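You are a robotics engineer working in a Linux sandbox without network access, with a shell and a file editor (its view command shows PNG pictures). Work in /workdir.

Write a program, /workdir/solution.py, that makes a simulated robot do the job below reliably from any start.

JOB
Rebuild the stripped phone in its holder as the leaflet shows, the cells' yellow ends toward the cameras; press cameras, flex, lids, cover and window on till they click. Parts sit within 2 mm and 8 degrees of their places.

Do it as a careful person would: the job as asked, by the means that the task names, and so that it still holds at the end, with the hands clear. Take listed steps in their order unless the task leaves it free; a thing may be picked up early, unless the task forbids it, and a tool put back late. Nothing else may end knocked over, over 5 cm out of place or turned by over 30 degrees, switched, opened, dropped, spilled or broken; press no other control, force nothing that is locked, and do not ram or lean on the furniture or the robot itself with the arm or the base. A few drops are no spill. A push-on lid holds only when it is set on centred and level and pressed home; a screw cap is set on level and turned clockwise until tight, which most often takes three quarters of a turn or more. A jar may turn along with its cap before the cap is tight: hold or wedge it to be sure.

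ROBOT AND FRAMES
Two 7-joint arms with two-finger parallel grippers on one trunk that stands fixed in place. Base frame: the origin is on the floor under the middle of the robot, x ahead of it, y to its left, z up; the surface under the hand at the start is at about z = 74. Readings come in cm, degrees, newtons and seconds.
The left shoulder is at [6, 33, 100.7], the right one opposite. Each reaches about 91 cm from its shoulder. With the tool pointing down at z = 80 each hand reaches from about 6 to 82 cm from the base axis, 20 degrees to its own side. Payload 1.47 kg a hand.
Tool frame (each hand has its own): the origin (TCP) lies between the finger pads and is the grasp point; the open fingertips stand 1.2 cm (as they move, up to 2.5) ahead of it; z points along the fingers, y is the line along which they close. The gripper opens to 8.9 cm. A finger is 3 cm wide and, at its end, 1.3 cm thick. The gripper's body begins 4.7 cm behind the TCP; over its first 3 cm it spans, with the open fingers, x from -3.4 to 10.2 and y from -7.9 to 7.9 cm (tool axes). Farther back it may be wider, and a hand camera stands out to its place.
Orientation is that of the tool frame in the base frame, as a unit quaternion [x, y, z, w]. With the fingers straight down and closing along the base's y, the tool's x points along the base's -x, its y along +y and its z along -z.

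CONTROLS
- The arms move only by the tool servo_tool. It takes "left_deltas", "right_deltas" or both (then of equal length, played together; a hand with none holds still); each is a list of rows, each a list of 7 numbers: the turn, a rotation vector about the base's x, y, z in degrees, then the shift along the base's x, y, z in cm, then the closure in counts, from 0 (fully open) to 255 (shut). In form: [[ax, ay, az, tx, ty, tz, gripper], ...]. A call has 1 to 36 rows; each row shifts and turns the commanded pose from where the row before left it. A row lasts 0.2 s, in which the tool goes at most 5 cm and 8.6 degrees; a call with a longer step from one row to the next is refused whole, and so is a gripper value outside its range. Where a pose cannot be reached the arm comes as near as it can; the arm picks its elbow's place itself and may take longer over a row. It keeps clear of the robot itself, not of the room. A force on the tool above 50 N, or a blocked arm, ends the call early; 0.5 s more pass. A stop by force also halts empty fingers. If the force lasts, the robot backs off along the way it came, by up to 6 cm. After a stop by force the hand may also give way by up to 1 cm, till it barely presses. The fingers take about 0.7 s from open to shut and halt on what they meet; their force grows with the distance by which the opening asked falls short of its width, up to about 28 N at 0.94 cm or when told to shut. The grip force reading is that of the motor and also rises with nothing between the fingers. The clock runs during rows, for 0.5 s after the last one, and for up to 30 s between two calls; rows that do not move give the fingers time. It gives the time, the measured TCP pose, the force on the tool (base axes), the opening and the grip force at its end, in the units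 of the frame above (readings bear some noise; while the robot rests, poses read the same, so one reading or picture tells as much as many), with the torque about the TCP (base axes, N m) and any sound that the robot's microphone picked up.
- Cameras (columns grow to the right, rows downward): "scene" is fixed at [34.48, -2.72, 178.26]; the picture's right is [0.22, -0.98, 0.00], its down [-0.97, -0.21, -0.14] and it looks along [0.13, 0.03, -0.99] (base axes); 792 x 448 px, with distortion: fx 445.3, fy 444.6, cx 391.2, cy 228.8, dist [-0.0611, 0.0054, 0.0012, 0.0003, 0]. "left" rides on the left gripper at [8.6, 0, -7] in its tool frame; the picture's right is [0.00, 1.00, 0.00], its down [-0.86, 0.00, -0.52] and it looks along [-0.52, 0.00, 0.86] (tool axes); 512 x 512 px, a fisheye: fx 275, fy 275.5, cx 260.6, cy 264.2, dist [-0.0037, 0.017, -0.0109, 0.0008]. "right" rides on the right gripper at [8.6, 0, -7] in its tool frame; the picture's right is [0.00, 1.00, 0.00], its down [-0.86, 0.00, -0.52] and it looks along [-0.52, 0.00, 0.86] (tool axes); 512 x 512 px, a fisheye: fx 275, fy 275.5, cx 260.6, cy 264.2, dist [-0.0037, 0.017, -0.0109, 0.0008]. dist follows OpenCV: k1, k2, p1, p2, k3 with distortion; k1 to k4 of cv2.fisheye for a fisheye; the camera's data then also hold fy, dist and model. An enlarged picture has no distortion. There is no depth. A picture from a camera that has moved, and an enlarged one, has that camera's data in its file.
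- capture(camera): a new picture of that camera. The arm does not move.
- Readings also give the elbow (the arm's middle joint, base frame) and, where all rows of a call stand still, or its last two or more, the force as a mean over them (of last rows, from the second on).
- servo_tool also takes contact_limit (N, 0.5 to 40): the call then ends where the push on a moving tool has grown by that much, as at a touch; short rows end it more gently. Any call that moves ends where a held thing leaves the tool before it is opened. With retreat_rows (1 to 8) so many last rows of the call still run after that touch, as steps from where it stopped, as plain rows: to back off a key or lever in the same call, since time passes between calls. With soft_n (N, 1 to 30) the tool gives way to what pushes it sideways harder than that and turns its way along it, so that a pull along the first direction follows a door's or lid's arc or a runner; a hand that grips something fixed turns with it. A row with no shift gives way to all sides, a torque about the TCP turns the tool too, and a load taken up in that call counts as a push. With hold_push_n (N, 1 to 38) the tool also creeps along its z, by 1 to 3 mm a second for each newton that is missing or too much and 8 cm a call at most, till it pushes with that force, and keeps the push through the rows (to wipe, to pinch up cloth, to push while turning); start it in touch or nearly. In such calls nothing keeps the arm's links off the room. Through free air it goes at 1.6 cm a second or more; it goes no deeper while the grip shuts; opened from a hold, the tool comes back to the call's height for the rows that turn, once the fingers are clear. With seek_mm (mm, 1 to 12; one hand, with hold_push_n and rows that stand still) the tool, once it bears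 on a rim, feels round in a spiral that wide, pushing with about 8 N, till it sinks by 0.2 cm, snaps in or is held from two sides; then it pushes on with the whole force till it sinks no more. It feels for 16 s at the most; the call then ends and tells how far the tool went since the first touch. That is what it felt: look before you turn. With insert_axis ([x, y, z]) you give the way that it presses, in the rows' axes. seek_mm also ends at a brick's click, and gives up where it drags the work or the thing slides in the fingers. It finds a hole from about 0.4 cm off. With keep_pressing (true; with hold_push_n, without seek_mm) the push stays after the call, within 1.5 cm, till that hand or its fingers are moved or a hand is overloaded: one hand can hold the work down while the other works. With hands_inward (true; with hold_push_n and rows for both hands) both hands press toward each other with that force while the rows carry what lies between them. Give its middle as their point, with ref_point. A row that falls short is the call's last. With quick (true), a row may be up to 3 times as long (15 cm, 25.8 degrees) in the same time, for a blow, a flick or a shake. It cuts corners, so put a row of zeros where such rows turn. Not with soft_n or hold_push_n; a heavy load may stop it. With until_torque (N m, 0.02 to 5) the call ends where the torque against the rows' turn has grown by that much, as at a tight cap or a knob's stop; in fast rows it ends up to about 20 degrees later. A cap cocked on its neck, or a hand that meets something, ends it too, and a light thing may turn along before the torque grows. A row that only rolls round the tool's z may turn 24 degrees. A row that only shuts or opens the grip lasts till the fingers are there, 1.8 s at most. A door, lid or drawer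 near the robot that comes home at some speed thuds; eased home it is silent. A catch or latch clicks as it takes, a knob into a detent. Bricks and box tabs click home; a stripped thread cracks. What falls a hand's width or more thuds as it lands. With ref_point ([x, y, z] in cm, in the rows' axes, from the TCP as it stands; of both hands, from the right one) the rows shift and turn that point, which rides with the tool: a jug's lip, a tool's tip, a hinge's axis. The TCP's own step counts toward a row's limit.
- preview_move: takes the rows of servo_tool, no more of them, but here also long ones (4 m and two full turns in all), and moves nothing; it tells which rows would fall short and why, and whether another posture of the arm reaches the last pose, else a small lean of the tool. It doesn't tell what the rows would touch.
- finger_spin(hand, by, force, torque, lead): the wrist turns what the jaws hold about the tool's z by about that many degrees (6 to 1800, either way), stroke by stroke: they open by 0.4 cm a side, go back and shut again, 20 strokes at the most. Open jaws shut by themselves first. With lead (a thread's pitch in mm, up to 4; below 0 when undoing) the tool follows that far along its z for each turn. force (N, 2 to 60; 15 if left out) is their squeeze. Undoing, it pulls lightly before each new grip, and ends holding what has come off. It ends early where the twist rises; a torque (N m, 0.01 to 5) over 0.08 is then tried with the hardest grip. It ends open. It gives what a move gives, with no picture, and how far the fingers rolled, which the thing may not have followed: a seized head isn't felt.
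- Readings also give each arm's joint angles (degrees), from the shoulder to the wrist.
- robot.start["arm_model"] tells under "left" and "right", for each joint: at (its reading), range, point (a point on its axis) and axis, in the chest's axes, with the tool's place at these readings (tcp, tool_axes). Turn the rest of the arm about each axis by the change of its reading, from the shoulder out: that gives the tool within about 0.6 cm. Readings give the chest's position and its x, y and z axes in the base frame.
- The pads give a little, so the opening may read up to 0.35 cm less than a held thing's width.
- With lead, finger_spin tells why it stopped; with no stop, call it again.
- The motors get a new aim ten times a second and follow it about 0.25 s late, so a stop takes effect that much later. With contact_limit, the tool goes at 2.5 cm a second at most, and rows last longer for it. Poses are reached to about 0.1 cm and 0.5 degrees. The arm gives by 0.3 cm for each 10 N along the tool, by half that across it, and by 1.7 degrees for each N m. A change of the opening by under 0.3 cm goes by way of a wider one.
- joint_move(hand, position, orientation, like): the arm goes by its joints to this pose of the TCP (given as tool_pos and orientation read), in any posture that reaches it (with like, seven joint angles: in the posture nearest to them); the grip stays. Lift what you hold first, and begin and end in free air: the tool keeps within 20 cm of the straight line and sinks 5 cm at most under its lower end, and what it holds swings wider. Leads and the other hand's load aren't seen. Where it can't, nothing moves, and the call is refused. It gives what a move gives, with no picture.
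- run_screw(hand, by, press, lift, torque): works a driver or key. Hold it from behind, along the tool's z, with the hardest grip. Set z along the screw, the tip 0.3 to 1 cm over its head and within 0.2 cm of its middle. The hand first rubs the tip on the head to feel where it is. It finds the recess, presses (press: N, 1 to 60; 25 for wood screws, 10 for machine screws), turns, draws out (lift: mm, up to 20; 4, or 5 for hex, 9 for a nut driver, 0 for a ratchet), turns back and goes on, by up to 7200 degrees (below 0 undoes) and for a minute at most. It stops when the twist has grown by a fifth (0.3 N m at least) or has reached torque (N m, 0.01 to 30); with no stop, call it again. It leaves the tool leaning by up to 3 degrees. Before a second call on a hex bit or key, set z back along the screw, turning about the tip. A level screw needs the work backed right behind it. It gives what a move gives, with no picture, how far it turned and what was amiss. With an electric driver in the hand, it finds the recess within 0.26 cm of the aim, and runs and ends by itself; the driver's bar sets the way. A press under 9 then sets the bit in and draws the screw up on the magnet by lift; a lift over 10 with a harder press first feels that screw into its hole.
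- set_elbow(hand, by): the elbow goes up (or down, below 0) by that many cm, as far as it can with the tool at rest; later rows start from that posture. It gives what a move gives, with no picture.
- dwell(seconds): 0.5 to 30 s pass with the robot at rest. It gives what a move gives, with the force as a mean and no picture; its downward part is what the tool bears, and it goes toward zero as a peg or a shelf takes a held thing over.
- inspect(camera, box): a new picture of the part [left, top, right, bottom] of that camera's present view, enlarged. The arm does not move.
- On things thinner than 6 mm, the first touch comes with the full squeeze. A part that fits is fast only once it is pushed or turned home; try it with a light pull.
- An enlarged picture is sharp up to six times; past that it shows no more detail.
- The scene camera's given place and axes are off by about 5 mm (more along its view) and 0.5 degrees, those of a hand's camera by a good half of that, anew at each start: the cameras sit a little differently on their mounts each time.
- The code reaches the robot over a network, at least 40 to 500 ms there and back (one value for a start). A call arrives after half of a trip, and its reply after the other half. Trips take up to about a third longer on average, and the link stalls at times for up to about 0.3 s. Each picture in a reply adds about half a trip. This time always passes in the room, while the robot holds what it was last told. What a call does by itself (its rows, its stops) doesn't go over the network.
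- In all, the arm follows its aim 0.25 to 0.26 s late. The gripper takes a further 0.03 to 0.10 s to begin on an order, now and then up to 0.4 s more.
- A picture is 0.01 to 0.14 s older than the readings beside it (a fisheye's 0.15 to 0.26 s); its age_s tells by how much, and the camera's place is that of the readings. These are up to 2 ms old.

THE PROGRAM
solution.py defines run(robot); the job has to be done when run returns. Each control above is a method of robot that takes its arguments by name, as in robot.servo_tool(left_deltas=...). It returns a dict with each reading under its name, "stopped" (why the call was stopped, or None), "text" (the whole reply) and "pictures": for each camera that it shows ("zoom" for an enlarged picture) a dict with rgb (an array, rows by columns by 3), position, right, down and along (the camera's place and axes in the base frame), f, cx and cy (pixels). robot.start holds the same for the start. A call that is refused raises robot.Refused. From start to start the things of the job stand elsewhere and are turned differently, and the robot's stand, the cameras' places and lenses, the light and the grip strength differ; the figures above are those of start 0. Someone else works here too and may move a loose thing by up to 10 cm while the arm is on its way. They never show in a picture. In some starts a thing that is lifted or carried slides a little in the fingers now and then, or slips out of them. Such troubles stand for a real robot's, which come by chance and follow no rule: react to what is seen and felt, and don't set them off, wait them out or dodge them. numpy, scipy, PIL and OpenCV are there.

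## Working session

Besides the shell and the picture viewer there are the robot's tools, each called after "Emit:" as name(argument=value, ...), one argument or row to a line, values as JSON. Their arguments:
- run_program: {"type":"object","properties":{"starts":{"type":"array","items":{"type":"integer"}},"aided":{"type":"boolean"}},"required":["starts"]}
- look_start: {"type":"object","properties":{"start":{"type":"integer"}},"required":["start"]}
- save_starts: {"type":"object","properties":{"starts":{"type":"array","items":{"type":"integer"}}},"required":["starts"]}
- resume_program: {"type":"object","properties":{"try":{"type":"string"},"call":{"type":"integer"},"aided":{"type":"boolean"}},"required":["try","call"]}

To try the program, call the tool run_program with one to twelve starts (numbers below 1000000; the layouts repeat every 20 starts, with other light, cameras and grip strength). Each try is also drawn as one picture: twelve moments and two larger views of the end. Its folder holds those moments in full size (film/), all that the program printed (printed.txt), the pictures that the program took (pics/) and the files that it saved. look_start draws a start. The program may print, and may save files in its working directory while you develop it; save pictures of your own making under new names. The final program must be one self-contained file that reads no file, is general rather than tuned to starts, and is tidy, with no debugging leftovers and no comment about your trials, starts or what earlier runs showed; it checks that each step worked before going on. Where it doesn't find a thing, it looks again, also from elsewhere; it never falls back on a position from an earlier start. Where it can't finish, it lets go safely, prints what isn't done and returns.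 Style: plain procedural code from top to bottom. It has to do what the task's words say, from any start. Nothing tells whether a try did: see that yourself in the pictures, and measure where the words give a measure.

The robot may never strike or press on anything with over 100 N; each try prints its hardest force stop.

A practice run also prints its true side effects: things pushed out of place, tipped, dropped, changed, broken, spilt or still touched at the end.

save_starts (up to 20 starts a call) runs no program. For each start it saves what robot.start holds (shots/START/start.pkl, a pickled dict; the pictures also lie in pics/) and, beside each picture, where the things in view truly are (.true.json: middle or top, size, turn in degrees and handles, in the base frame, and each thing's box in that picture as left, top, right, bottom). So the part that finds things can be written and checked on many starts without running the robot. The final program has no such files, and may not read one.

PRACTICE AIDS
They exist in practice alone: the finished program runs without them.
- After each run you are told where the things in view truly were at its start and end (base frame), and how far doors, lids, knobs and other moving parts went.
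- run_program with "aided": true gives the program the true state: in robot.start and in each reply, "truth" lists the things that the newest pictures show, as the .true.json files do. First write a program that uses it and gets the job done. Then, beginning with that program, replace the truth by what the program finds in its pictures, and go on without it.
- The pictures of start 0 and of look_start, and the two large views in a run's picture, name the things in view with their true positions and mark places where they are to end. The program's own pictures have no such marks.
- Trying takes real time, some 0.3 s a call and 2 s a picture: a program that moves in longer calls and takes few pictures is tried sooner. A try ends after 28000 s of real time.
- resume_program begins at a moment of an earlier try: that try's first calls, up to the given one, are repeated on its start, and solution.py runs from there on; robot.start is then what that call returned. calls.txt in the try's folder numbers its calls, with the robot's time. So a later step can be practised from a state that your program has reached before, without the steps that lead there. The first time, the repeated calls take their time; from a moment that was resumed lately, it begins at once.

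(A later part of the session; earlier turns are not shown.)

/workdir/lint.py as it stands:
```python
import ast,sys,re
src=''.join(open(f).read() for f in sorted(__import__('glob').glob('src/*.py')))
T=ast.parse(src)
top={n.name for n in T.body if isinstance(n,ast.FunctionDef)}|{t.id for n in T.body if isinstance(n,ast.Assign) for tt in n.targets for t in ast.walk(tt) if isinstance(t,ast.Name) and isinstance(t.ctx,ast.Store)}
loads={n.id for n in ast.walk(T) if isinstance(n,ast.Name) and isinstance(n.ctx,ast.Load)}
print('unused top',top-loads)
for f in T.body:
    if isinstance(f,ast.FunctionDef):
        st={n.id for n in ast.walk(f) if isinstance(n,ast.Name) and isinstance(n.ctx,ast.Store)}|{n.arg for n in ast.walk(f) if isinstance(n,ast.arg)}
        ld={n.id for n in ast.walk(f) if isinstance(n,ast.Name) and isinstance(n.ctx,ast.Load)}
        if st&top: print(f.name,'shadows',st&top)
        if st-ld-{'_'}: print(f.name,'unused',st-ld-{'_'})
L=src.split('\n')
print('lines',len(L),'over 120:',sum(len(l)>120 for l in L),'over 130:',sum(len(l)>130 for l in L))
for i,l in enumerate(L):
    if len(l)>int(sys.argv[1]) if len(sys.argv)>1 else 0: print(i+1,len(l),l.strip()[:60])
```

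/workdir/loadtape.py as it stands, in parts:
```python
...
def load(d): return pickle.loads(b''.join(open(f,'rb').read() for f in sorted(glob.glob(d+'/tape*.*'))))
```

View /workdir/tmp/sheet48.png

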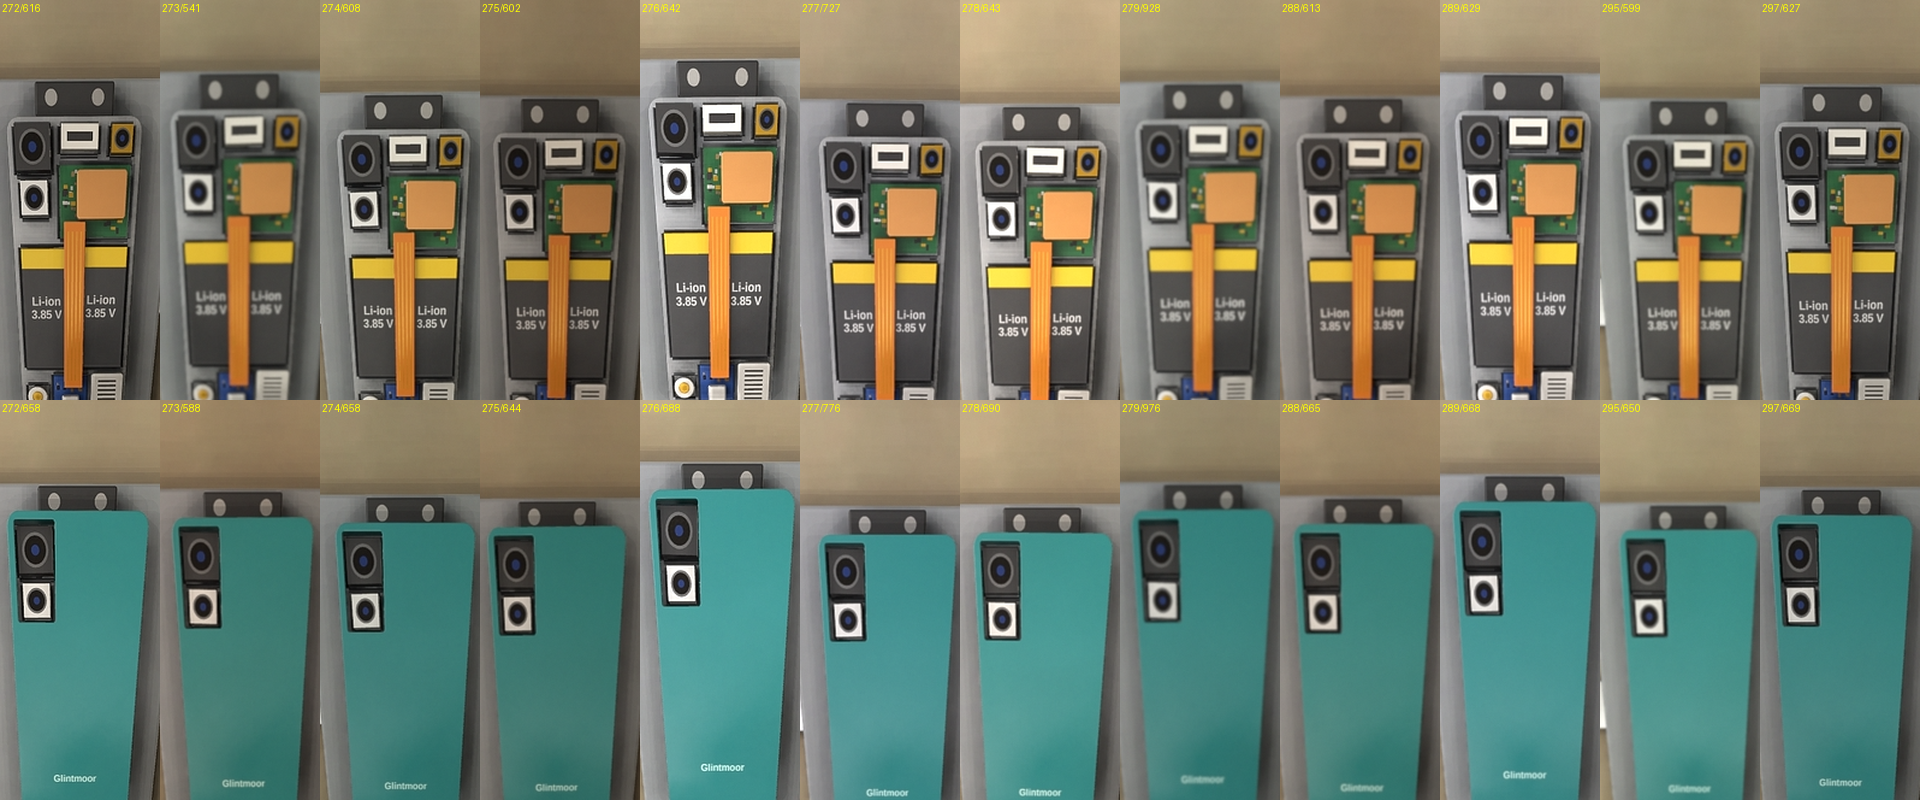

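```bash
cd /workdir && python3 - <<'E'
import json,glob,os
import numpy as np
from PIL import Image, ImageDraw
def pics(run,s):
    P=[]
    for f in sorted(glob.glob(f'runs/{run}_start{s}/pics/*_zoom.json')):
        d=json.load(open(f)); P.append((int(os.path.basename(f)[:3]),d['f'],d['position'][2]))
    i=next(k for k in range(12,len(P)) if P[k][2]<95)
    P=P[i:]
    return P,''.join('H' if z>95 else ('o' if z>87.6 else '.') for n,f,z in P)
im=Image.new('RGB',(12*160,440))
for c,s in enumerate(range(260,272)):
    P,q=pics('047',s)
    k=max(k for k in range(1,len(P)-1) if q[k]=='o' and q[k-1]=='H' and P[k][1]<430)
    n=P[k-1][0]
    p=Image.open(f'runs/047_start{s}/pics/{n:03d}_zoom.png').convert('RGB'); w,h=p.size
    p=p.crop((int(w*.37),int(h*.28),int(w*.63),int(h*.95))).resize((160,440),Image.LANCZOS)
    ImageDraw.Draw(p).text((2,2),f'{s}/{n}',fill=(255,255,0)); im.paste(p,(c*160,0))
im.save('tmp/sheet47.png')
import re
rows=[]
for s in (274,276,277,297):
    P,q=pics('048',s)
    for m in re.finditer(r'o\.\.HH',q):
        k=m.start(); rows.append((s,[p[0] for p in P[k+2:k+8]]))
W=160
im=Image.new('RGB',(12*W,(len(rows)+1)//2*W))
for r,(s,ns) in enumerate(rows):
    for c,n in enumerate(ns):
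        p=Image.open(f'runs/048_start{s}/pics/{n:03d}_zoom.png').convert('RGB').resize((W,W))
        ImageDraw.Draw(p).text((4,4),f'{s}/{n}',fill=(255,255,0)); im.paste(p,((c+6*(r%2))*W,r//2*W))
im.save('tmp/drops48.png'); print(rows)
P,q=pics('048',279); k=q.index('HooHHHH'); ns=[p[0] for p in P[k:k+60]]
im=Image.new('RGB',(10*192,6*192))
for c,n in enumerate(ns):
    p=Image.open(f'runs/048_start279/pics/{n:03d}_zoom.png').convert('RGB').resize((192,192))
    ImageDraw.Draw(p).text((4,4),f'{n}',fill=(255,255,0)); im.paste(p,(c%10*192,c//10*192))
im.save('tmp/s279.png')
E
```

```text
[(274, [319, 325, 327, 330, 333, 339]), (276, [324, 333, 338, 342, 344, 349]), (276, [413, 421, 427, 430, 432, 436]), (277, [130, 136, 138, 142, 146, 152]), (277, [227, 235, 240, 244, 246, 251]), (277, [721, 725, 727, 731, 734, 739]), (297, [362, 366, 369, 372, 374, 379])]
```

View /workdir/tmp/sheet47.png

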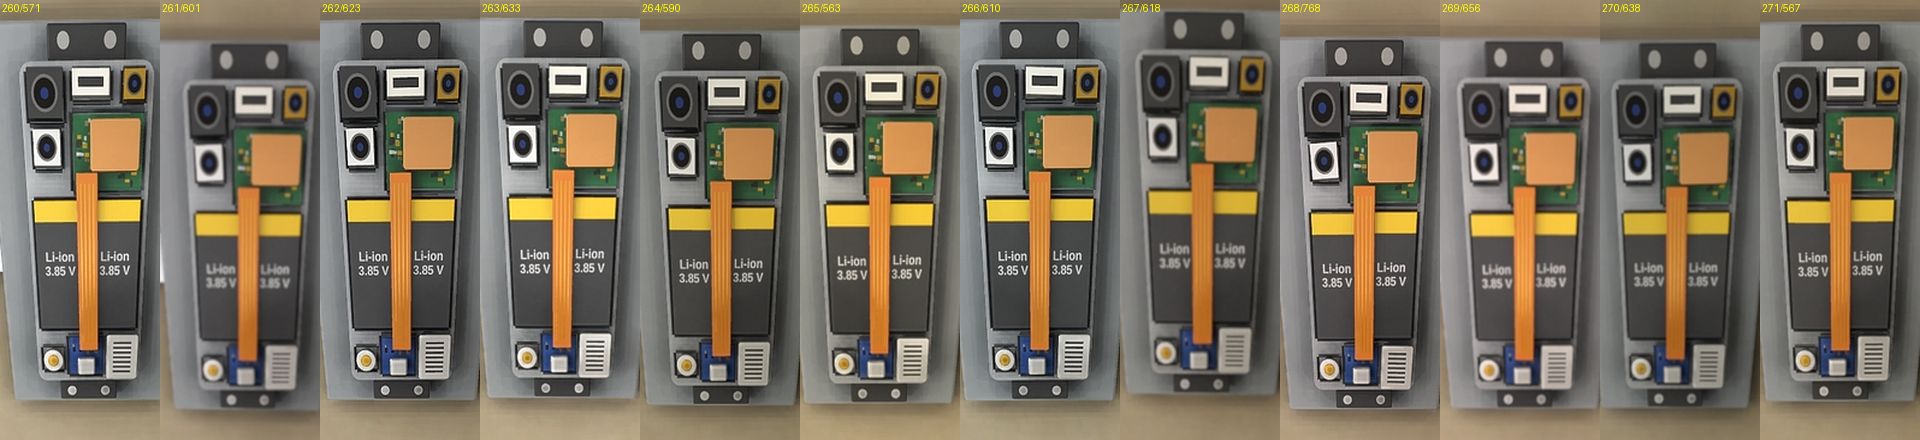

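View /workdir/tmp/drops48.png

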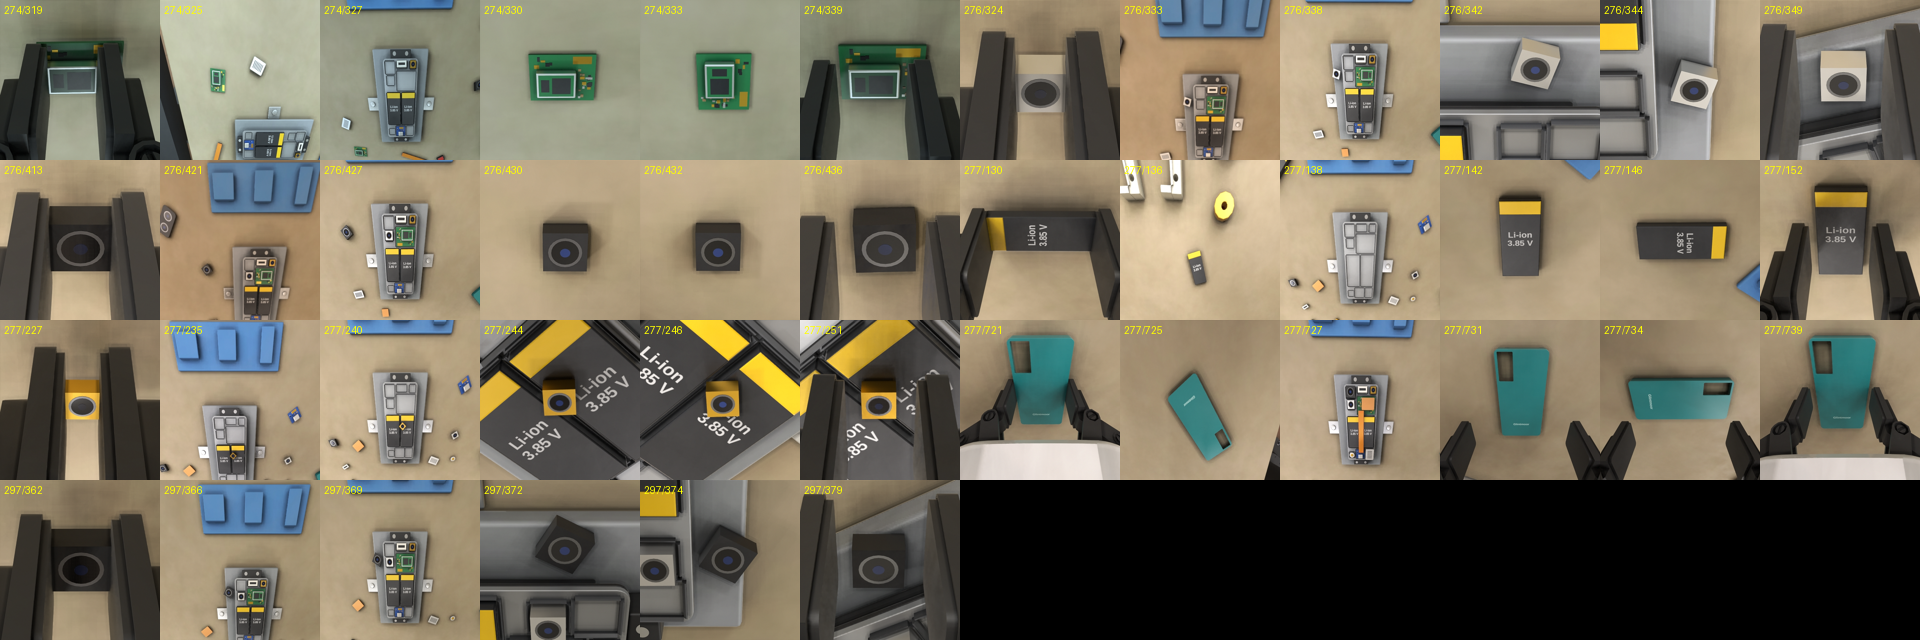

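View /workdir/tmp/s279.png

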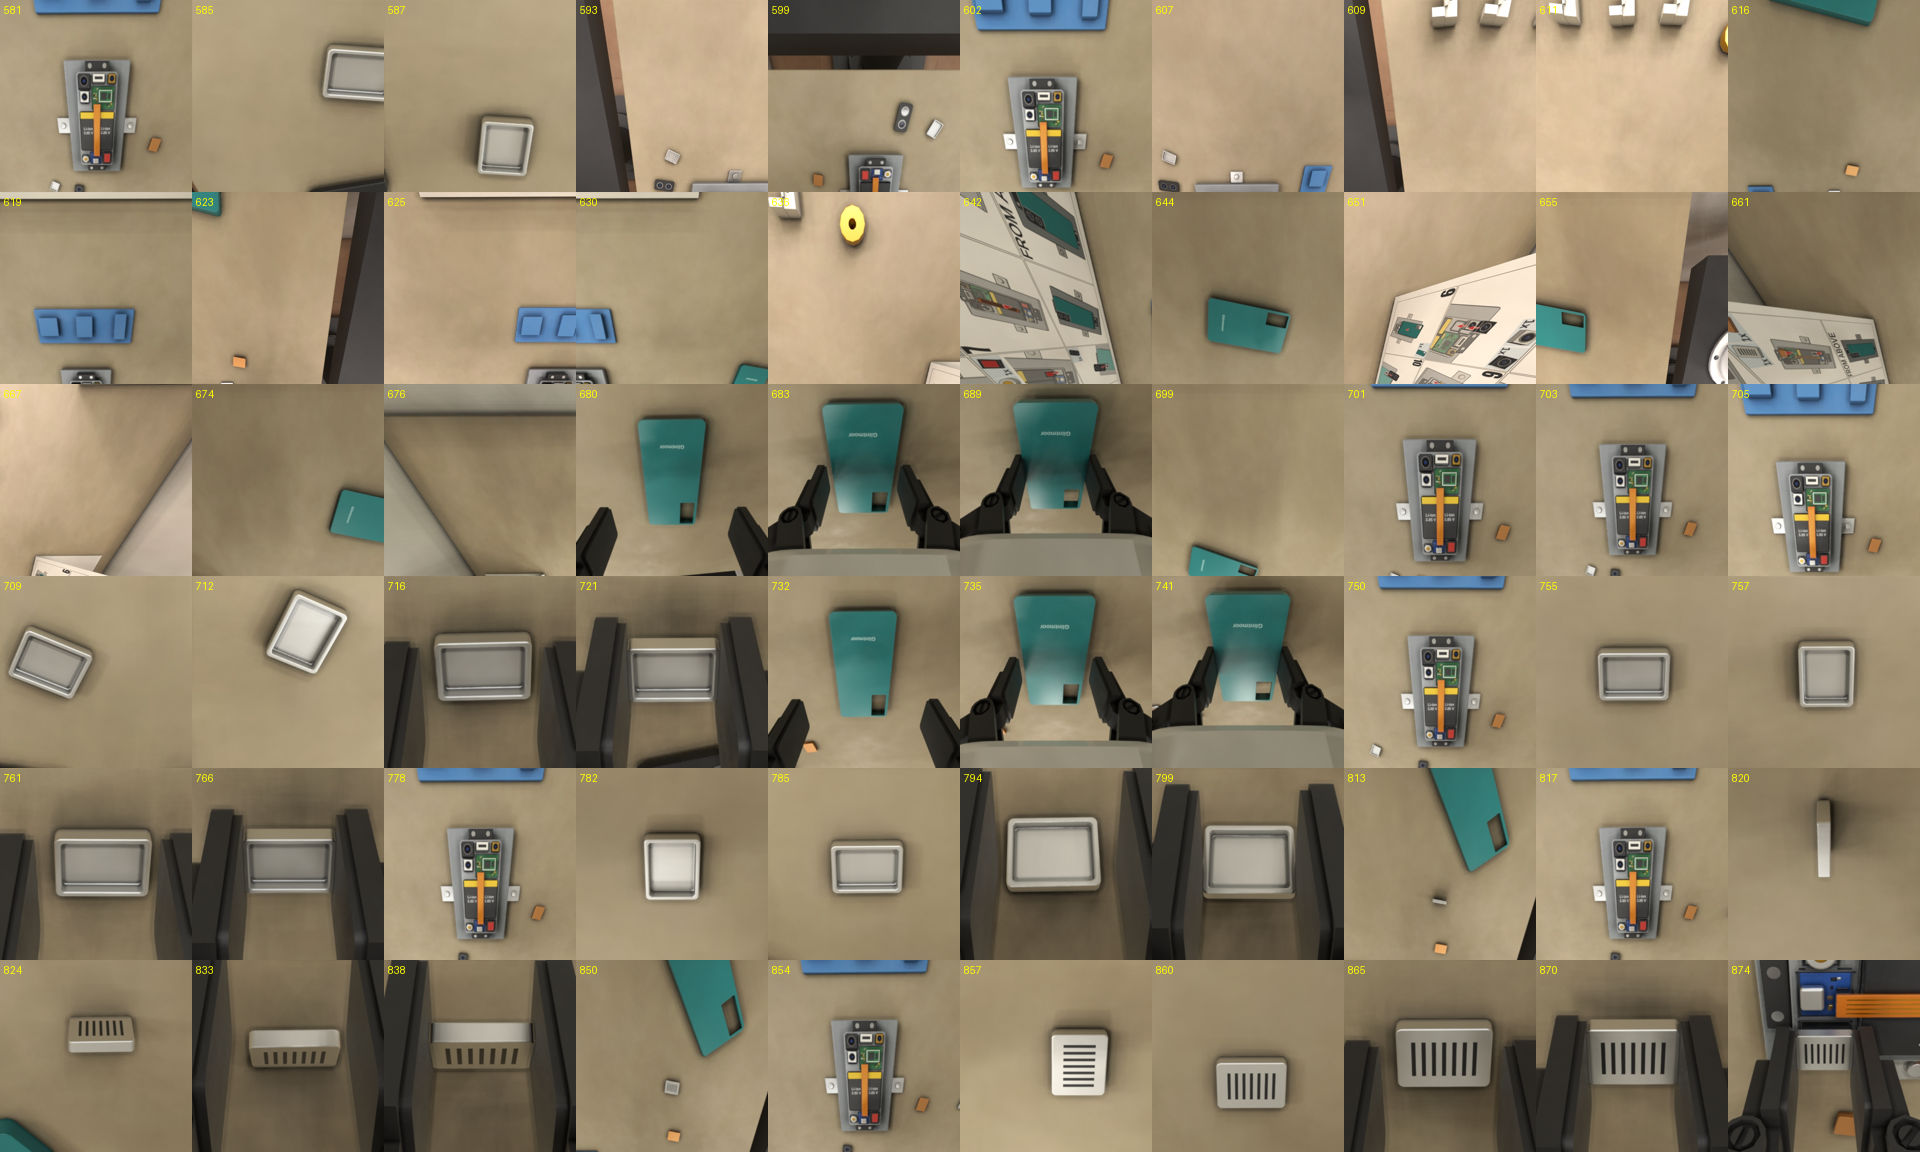

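```bash
cd /workdir && python3 - <<'E'
import json,glob,os
from PIL import Image, ImageDraw
def pics(run,s):
    P=[]
    for f in sorted(glob.glob(f'runs/{run}_start{s}/pics/*_zoom.json')):
        d=json.load(open(f)); P.append((int(os.path.basename(f)[:3]),d['f'],d['position'][2]))
    i=next(k for k in range(12,len(P)) if P[k][2]<95)
    P=P[i:]
    return P,''.join('H' if z>95 else ('o' if z>87.6 else '.') for n,f,z in P)
rows=[]
P,q=pics('048',279); rows+= [(279,[p[0] for p in P[0:12]]),(279,[p[0] for p in P[12:24]])]
P,q=pics('048',277); k=q.index('Hoo....ooHH'); rows+=[(277,[p[0] for p in P[k+3:k+15]])]
k=q.index('HoooHooHoooo'); rows+=[(277,[p[0] for p in P[k:k+12]]),(277,[p[0] for p in P[k+12:k+24]])]
P,q=pics('048',274); rows+=[(274,[p[0] for p in P[0:3]+P[13:22]])]
W=160
im=Image.new('RGB',(12*W,len(rows)*W))
for r,(s,ns) in enumerate(rows):
    for c,n in enumerate(ns):
        p=Image.open(f'runs/048_start{s}/pics/{n:03d}_zoom.png').convert('RGB').resize((W,W))
        ImageDraw.Draw(p).text((4,4),f'{s}/{n}',fill=(255,255,0)); im.paste(p,(c*W,r*W))
im.save('tmp/rest48.png')
E
cmp solution.py runs/048_start297/solution.py && cmp solution.py runs/047_start260/solution.py && echo "solution.py is the version that was run"; grep -nE "open\(|truth|pickle|imwrite|\.save\(" solution.py; python3 lint.py 120
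```

```text
solution.py is the version that was run
unused top {'run'}
anywhere unused {'pose'}
lines 2195 over 120: 0 over 130: 0Traceback (most recent call last):
  File "<stdin>", line 19, in <module>
    fp = builtins.open(filename, "rb")
FileNotFoundError: [Errno 2] No such file or directory: 'runs/048_start279/pics/100_zoom.png'
```

View /workdir/tmp/rest48.png

```text
The path /workdir/tmp/rest48.png does not exist. Please provide a valid path.
```

```bash
cd /workdir && python3 - <<'E'
import json,glob,os
from PIL import Image, ImageDraw
def pics(run,s):
    P=[]
    for f in glob.glob(f'runs/{run}_start{s}/pics/*_zoom.json'):
        d=json.load(open(f)); P.append((int(os.path.basename(f).split('_')[0]),d['f'],d['position'][2]))
    P.sort()
    i=next(k for k in range(12,len(P)) if P[k][2]<95)
    P=P[i:]
    return P,''.join('H' if z>95 else ('o' if z>87.6 else '.') for n,f,z in P)
rows=[]
P,q=pics('048',279); print(q.replace('H',' H')); rows+= [(279,[p[0] for p in P[0:12]]),(279,[p[0] for p in P[12:24]])]
P,q=pics('048',277); k=q.index('Hoo....ooHH'); rows+=[(277,[p[0] for p in P[k+3:k+15]])]
k=q.index('HoooHooHoooo'); rows+=[(277,[p[0] for p in P[k:k+12]]),(277,[p[0] for p in P[k+12:k+24]])]
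P,q=pics('048',274); rows+=[(274,[p[0] for p in P[0:3]+P[13:22]])]
W=160
im=Image.new('RGB',(12*W,len(rows)*W))
for r,(s,ns) in enumerate(rows):
    for c,n in enumerate(ns):
        p=Image.open(f'runs/048_start{s}/pics/{n:03d}_zoom.png').convert('RGB').resize((W,W))
        ImageDraw.Draw(p).text((4,4),f'{s}/{n}',fill=(255,255,0)); im.paste(p,(c*W,r*W))
im.save('tmp/rest48.png')
E
```

```text
ooooooooo. H Hoo. H. H Ho........oo Ho.....oo Ho......oo Ho....oo Ho......oo Ho....oo Ho...... Ho.....oo Ho.....oo Ho..........oo Ho.....oo Hoo H H H H H H H H H H H H H H H H H H H Ho.. H H H Hoo..o.. Hoo.. Hoooo H Hoooo H Hoo....oo Ho.....oo Ho...... Ho......oo
```

View /workdir/tmp/rest48.png

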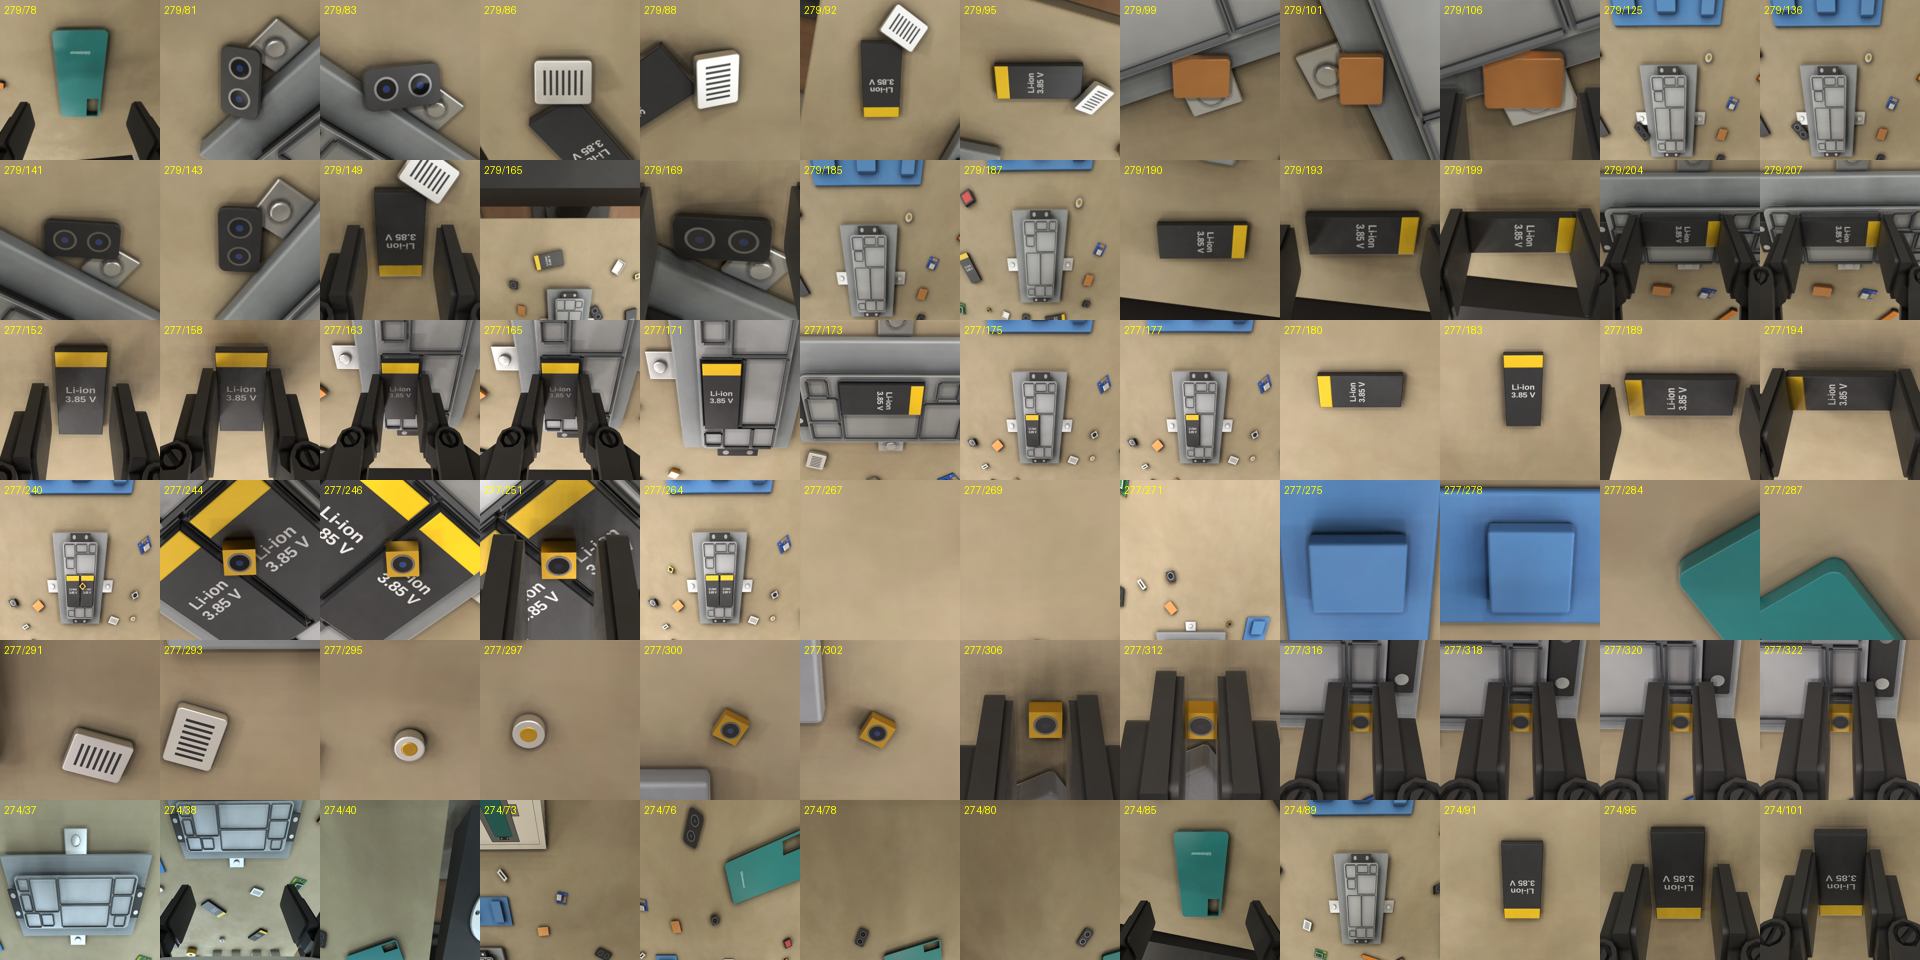

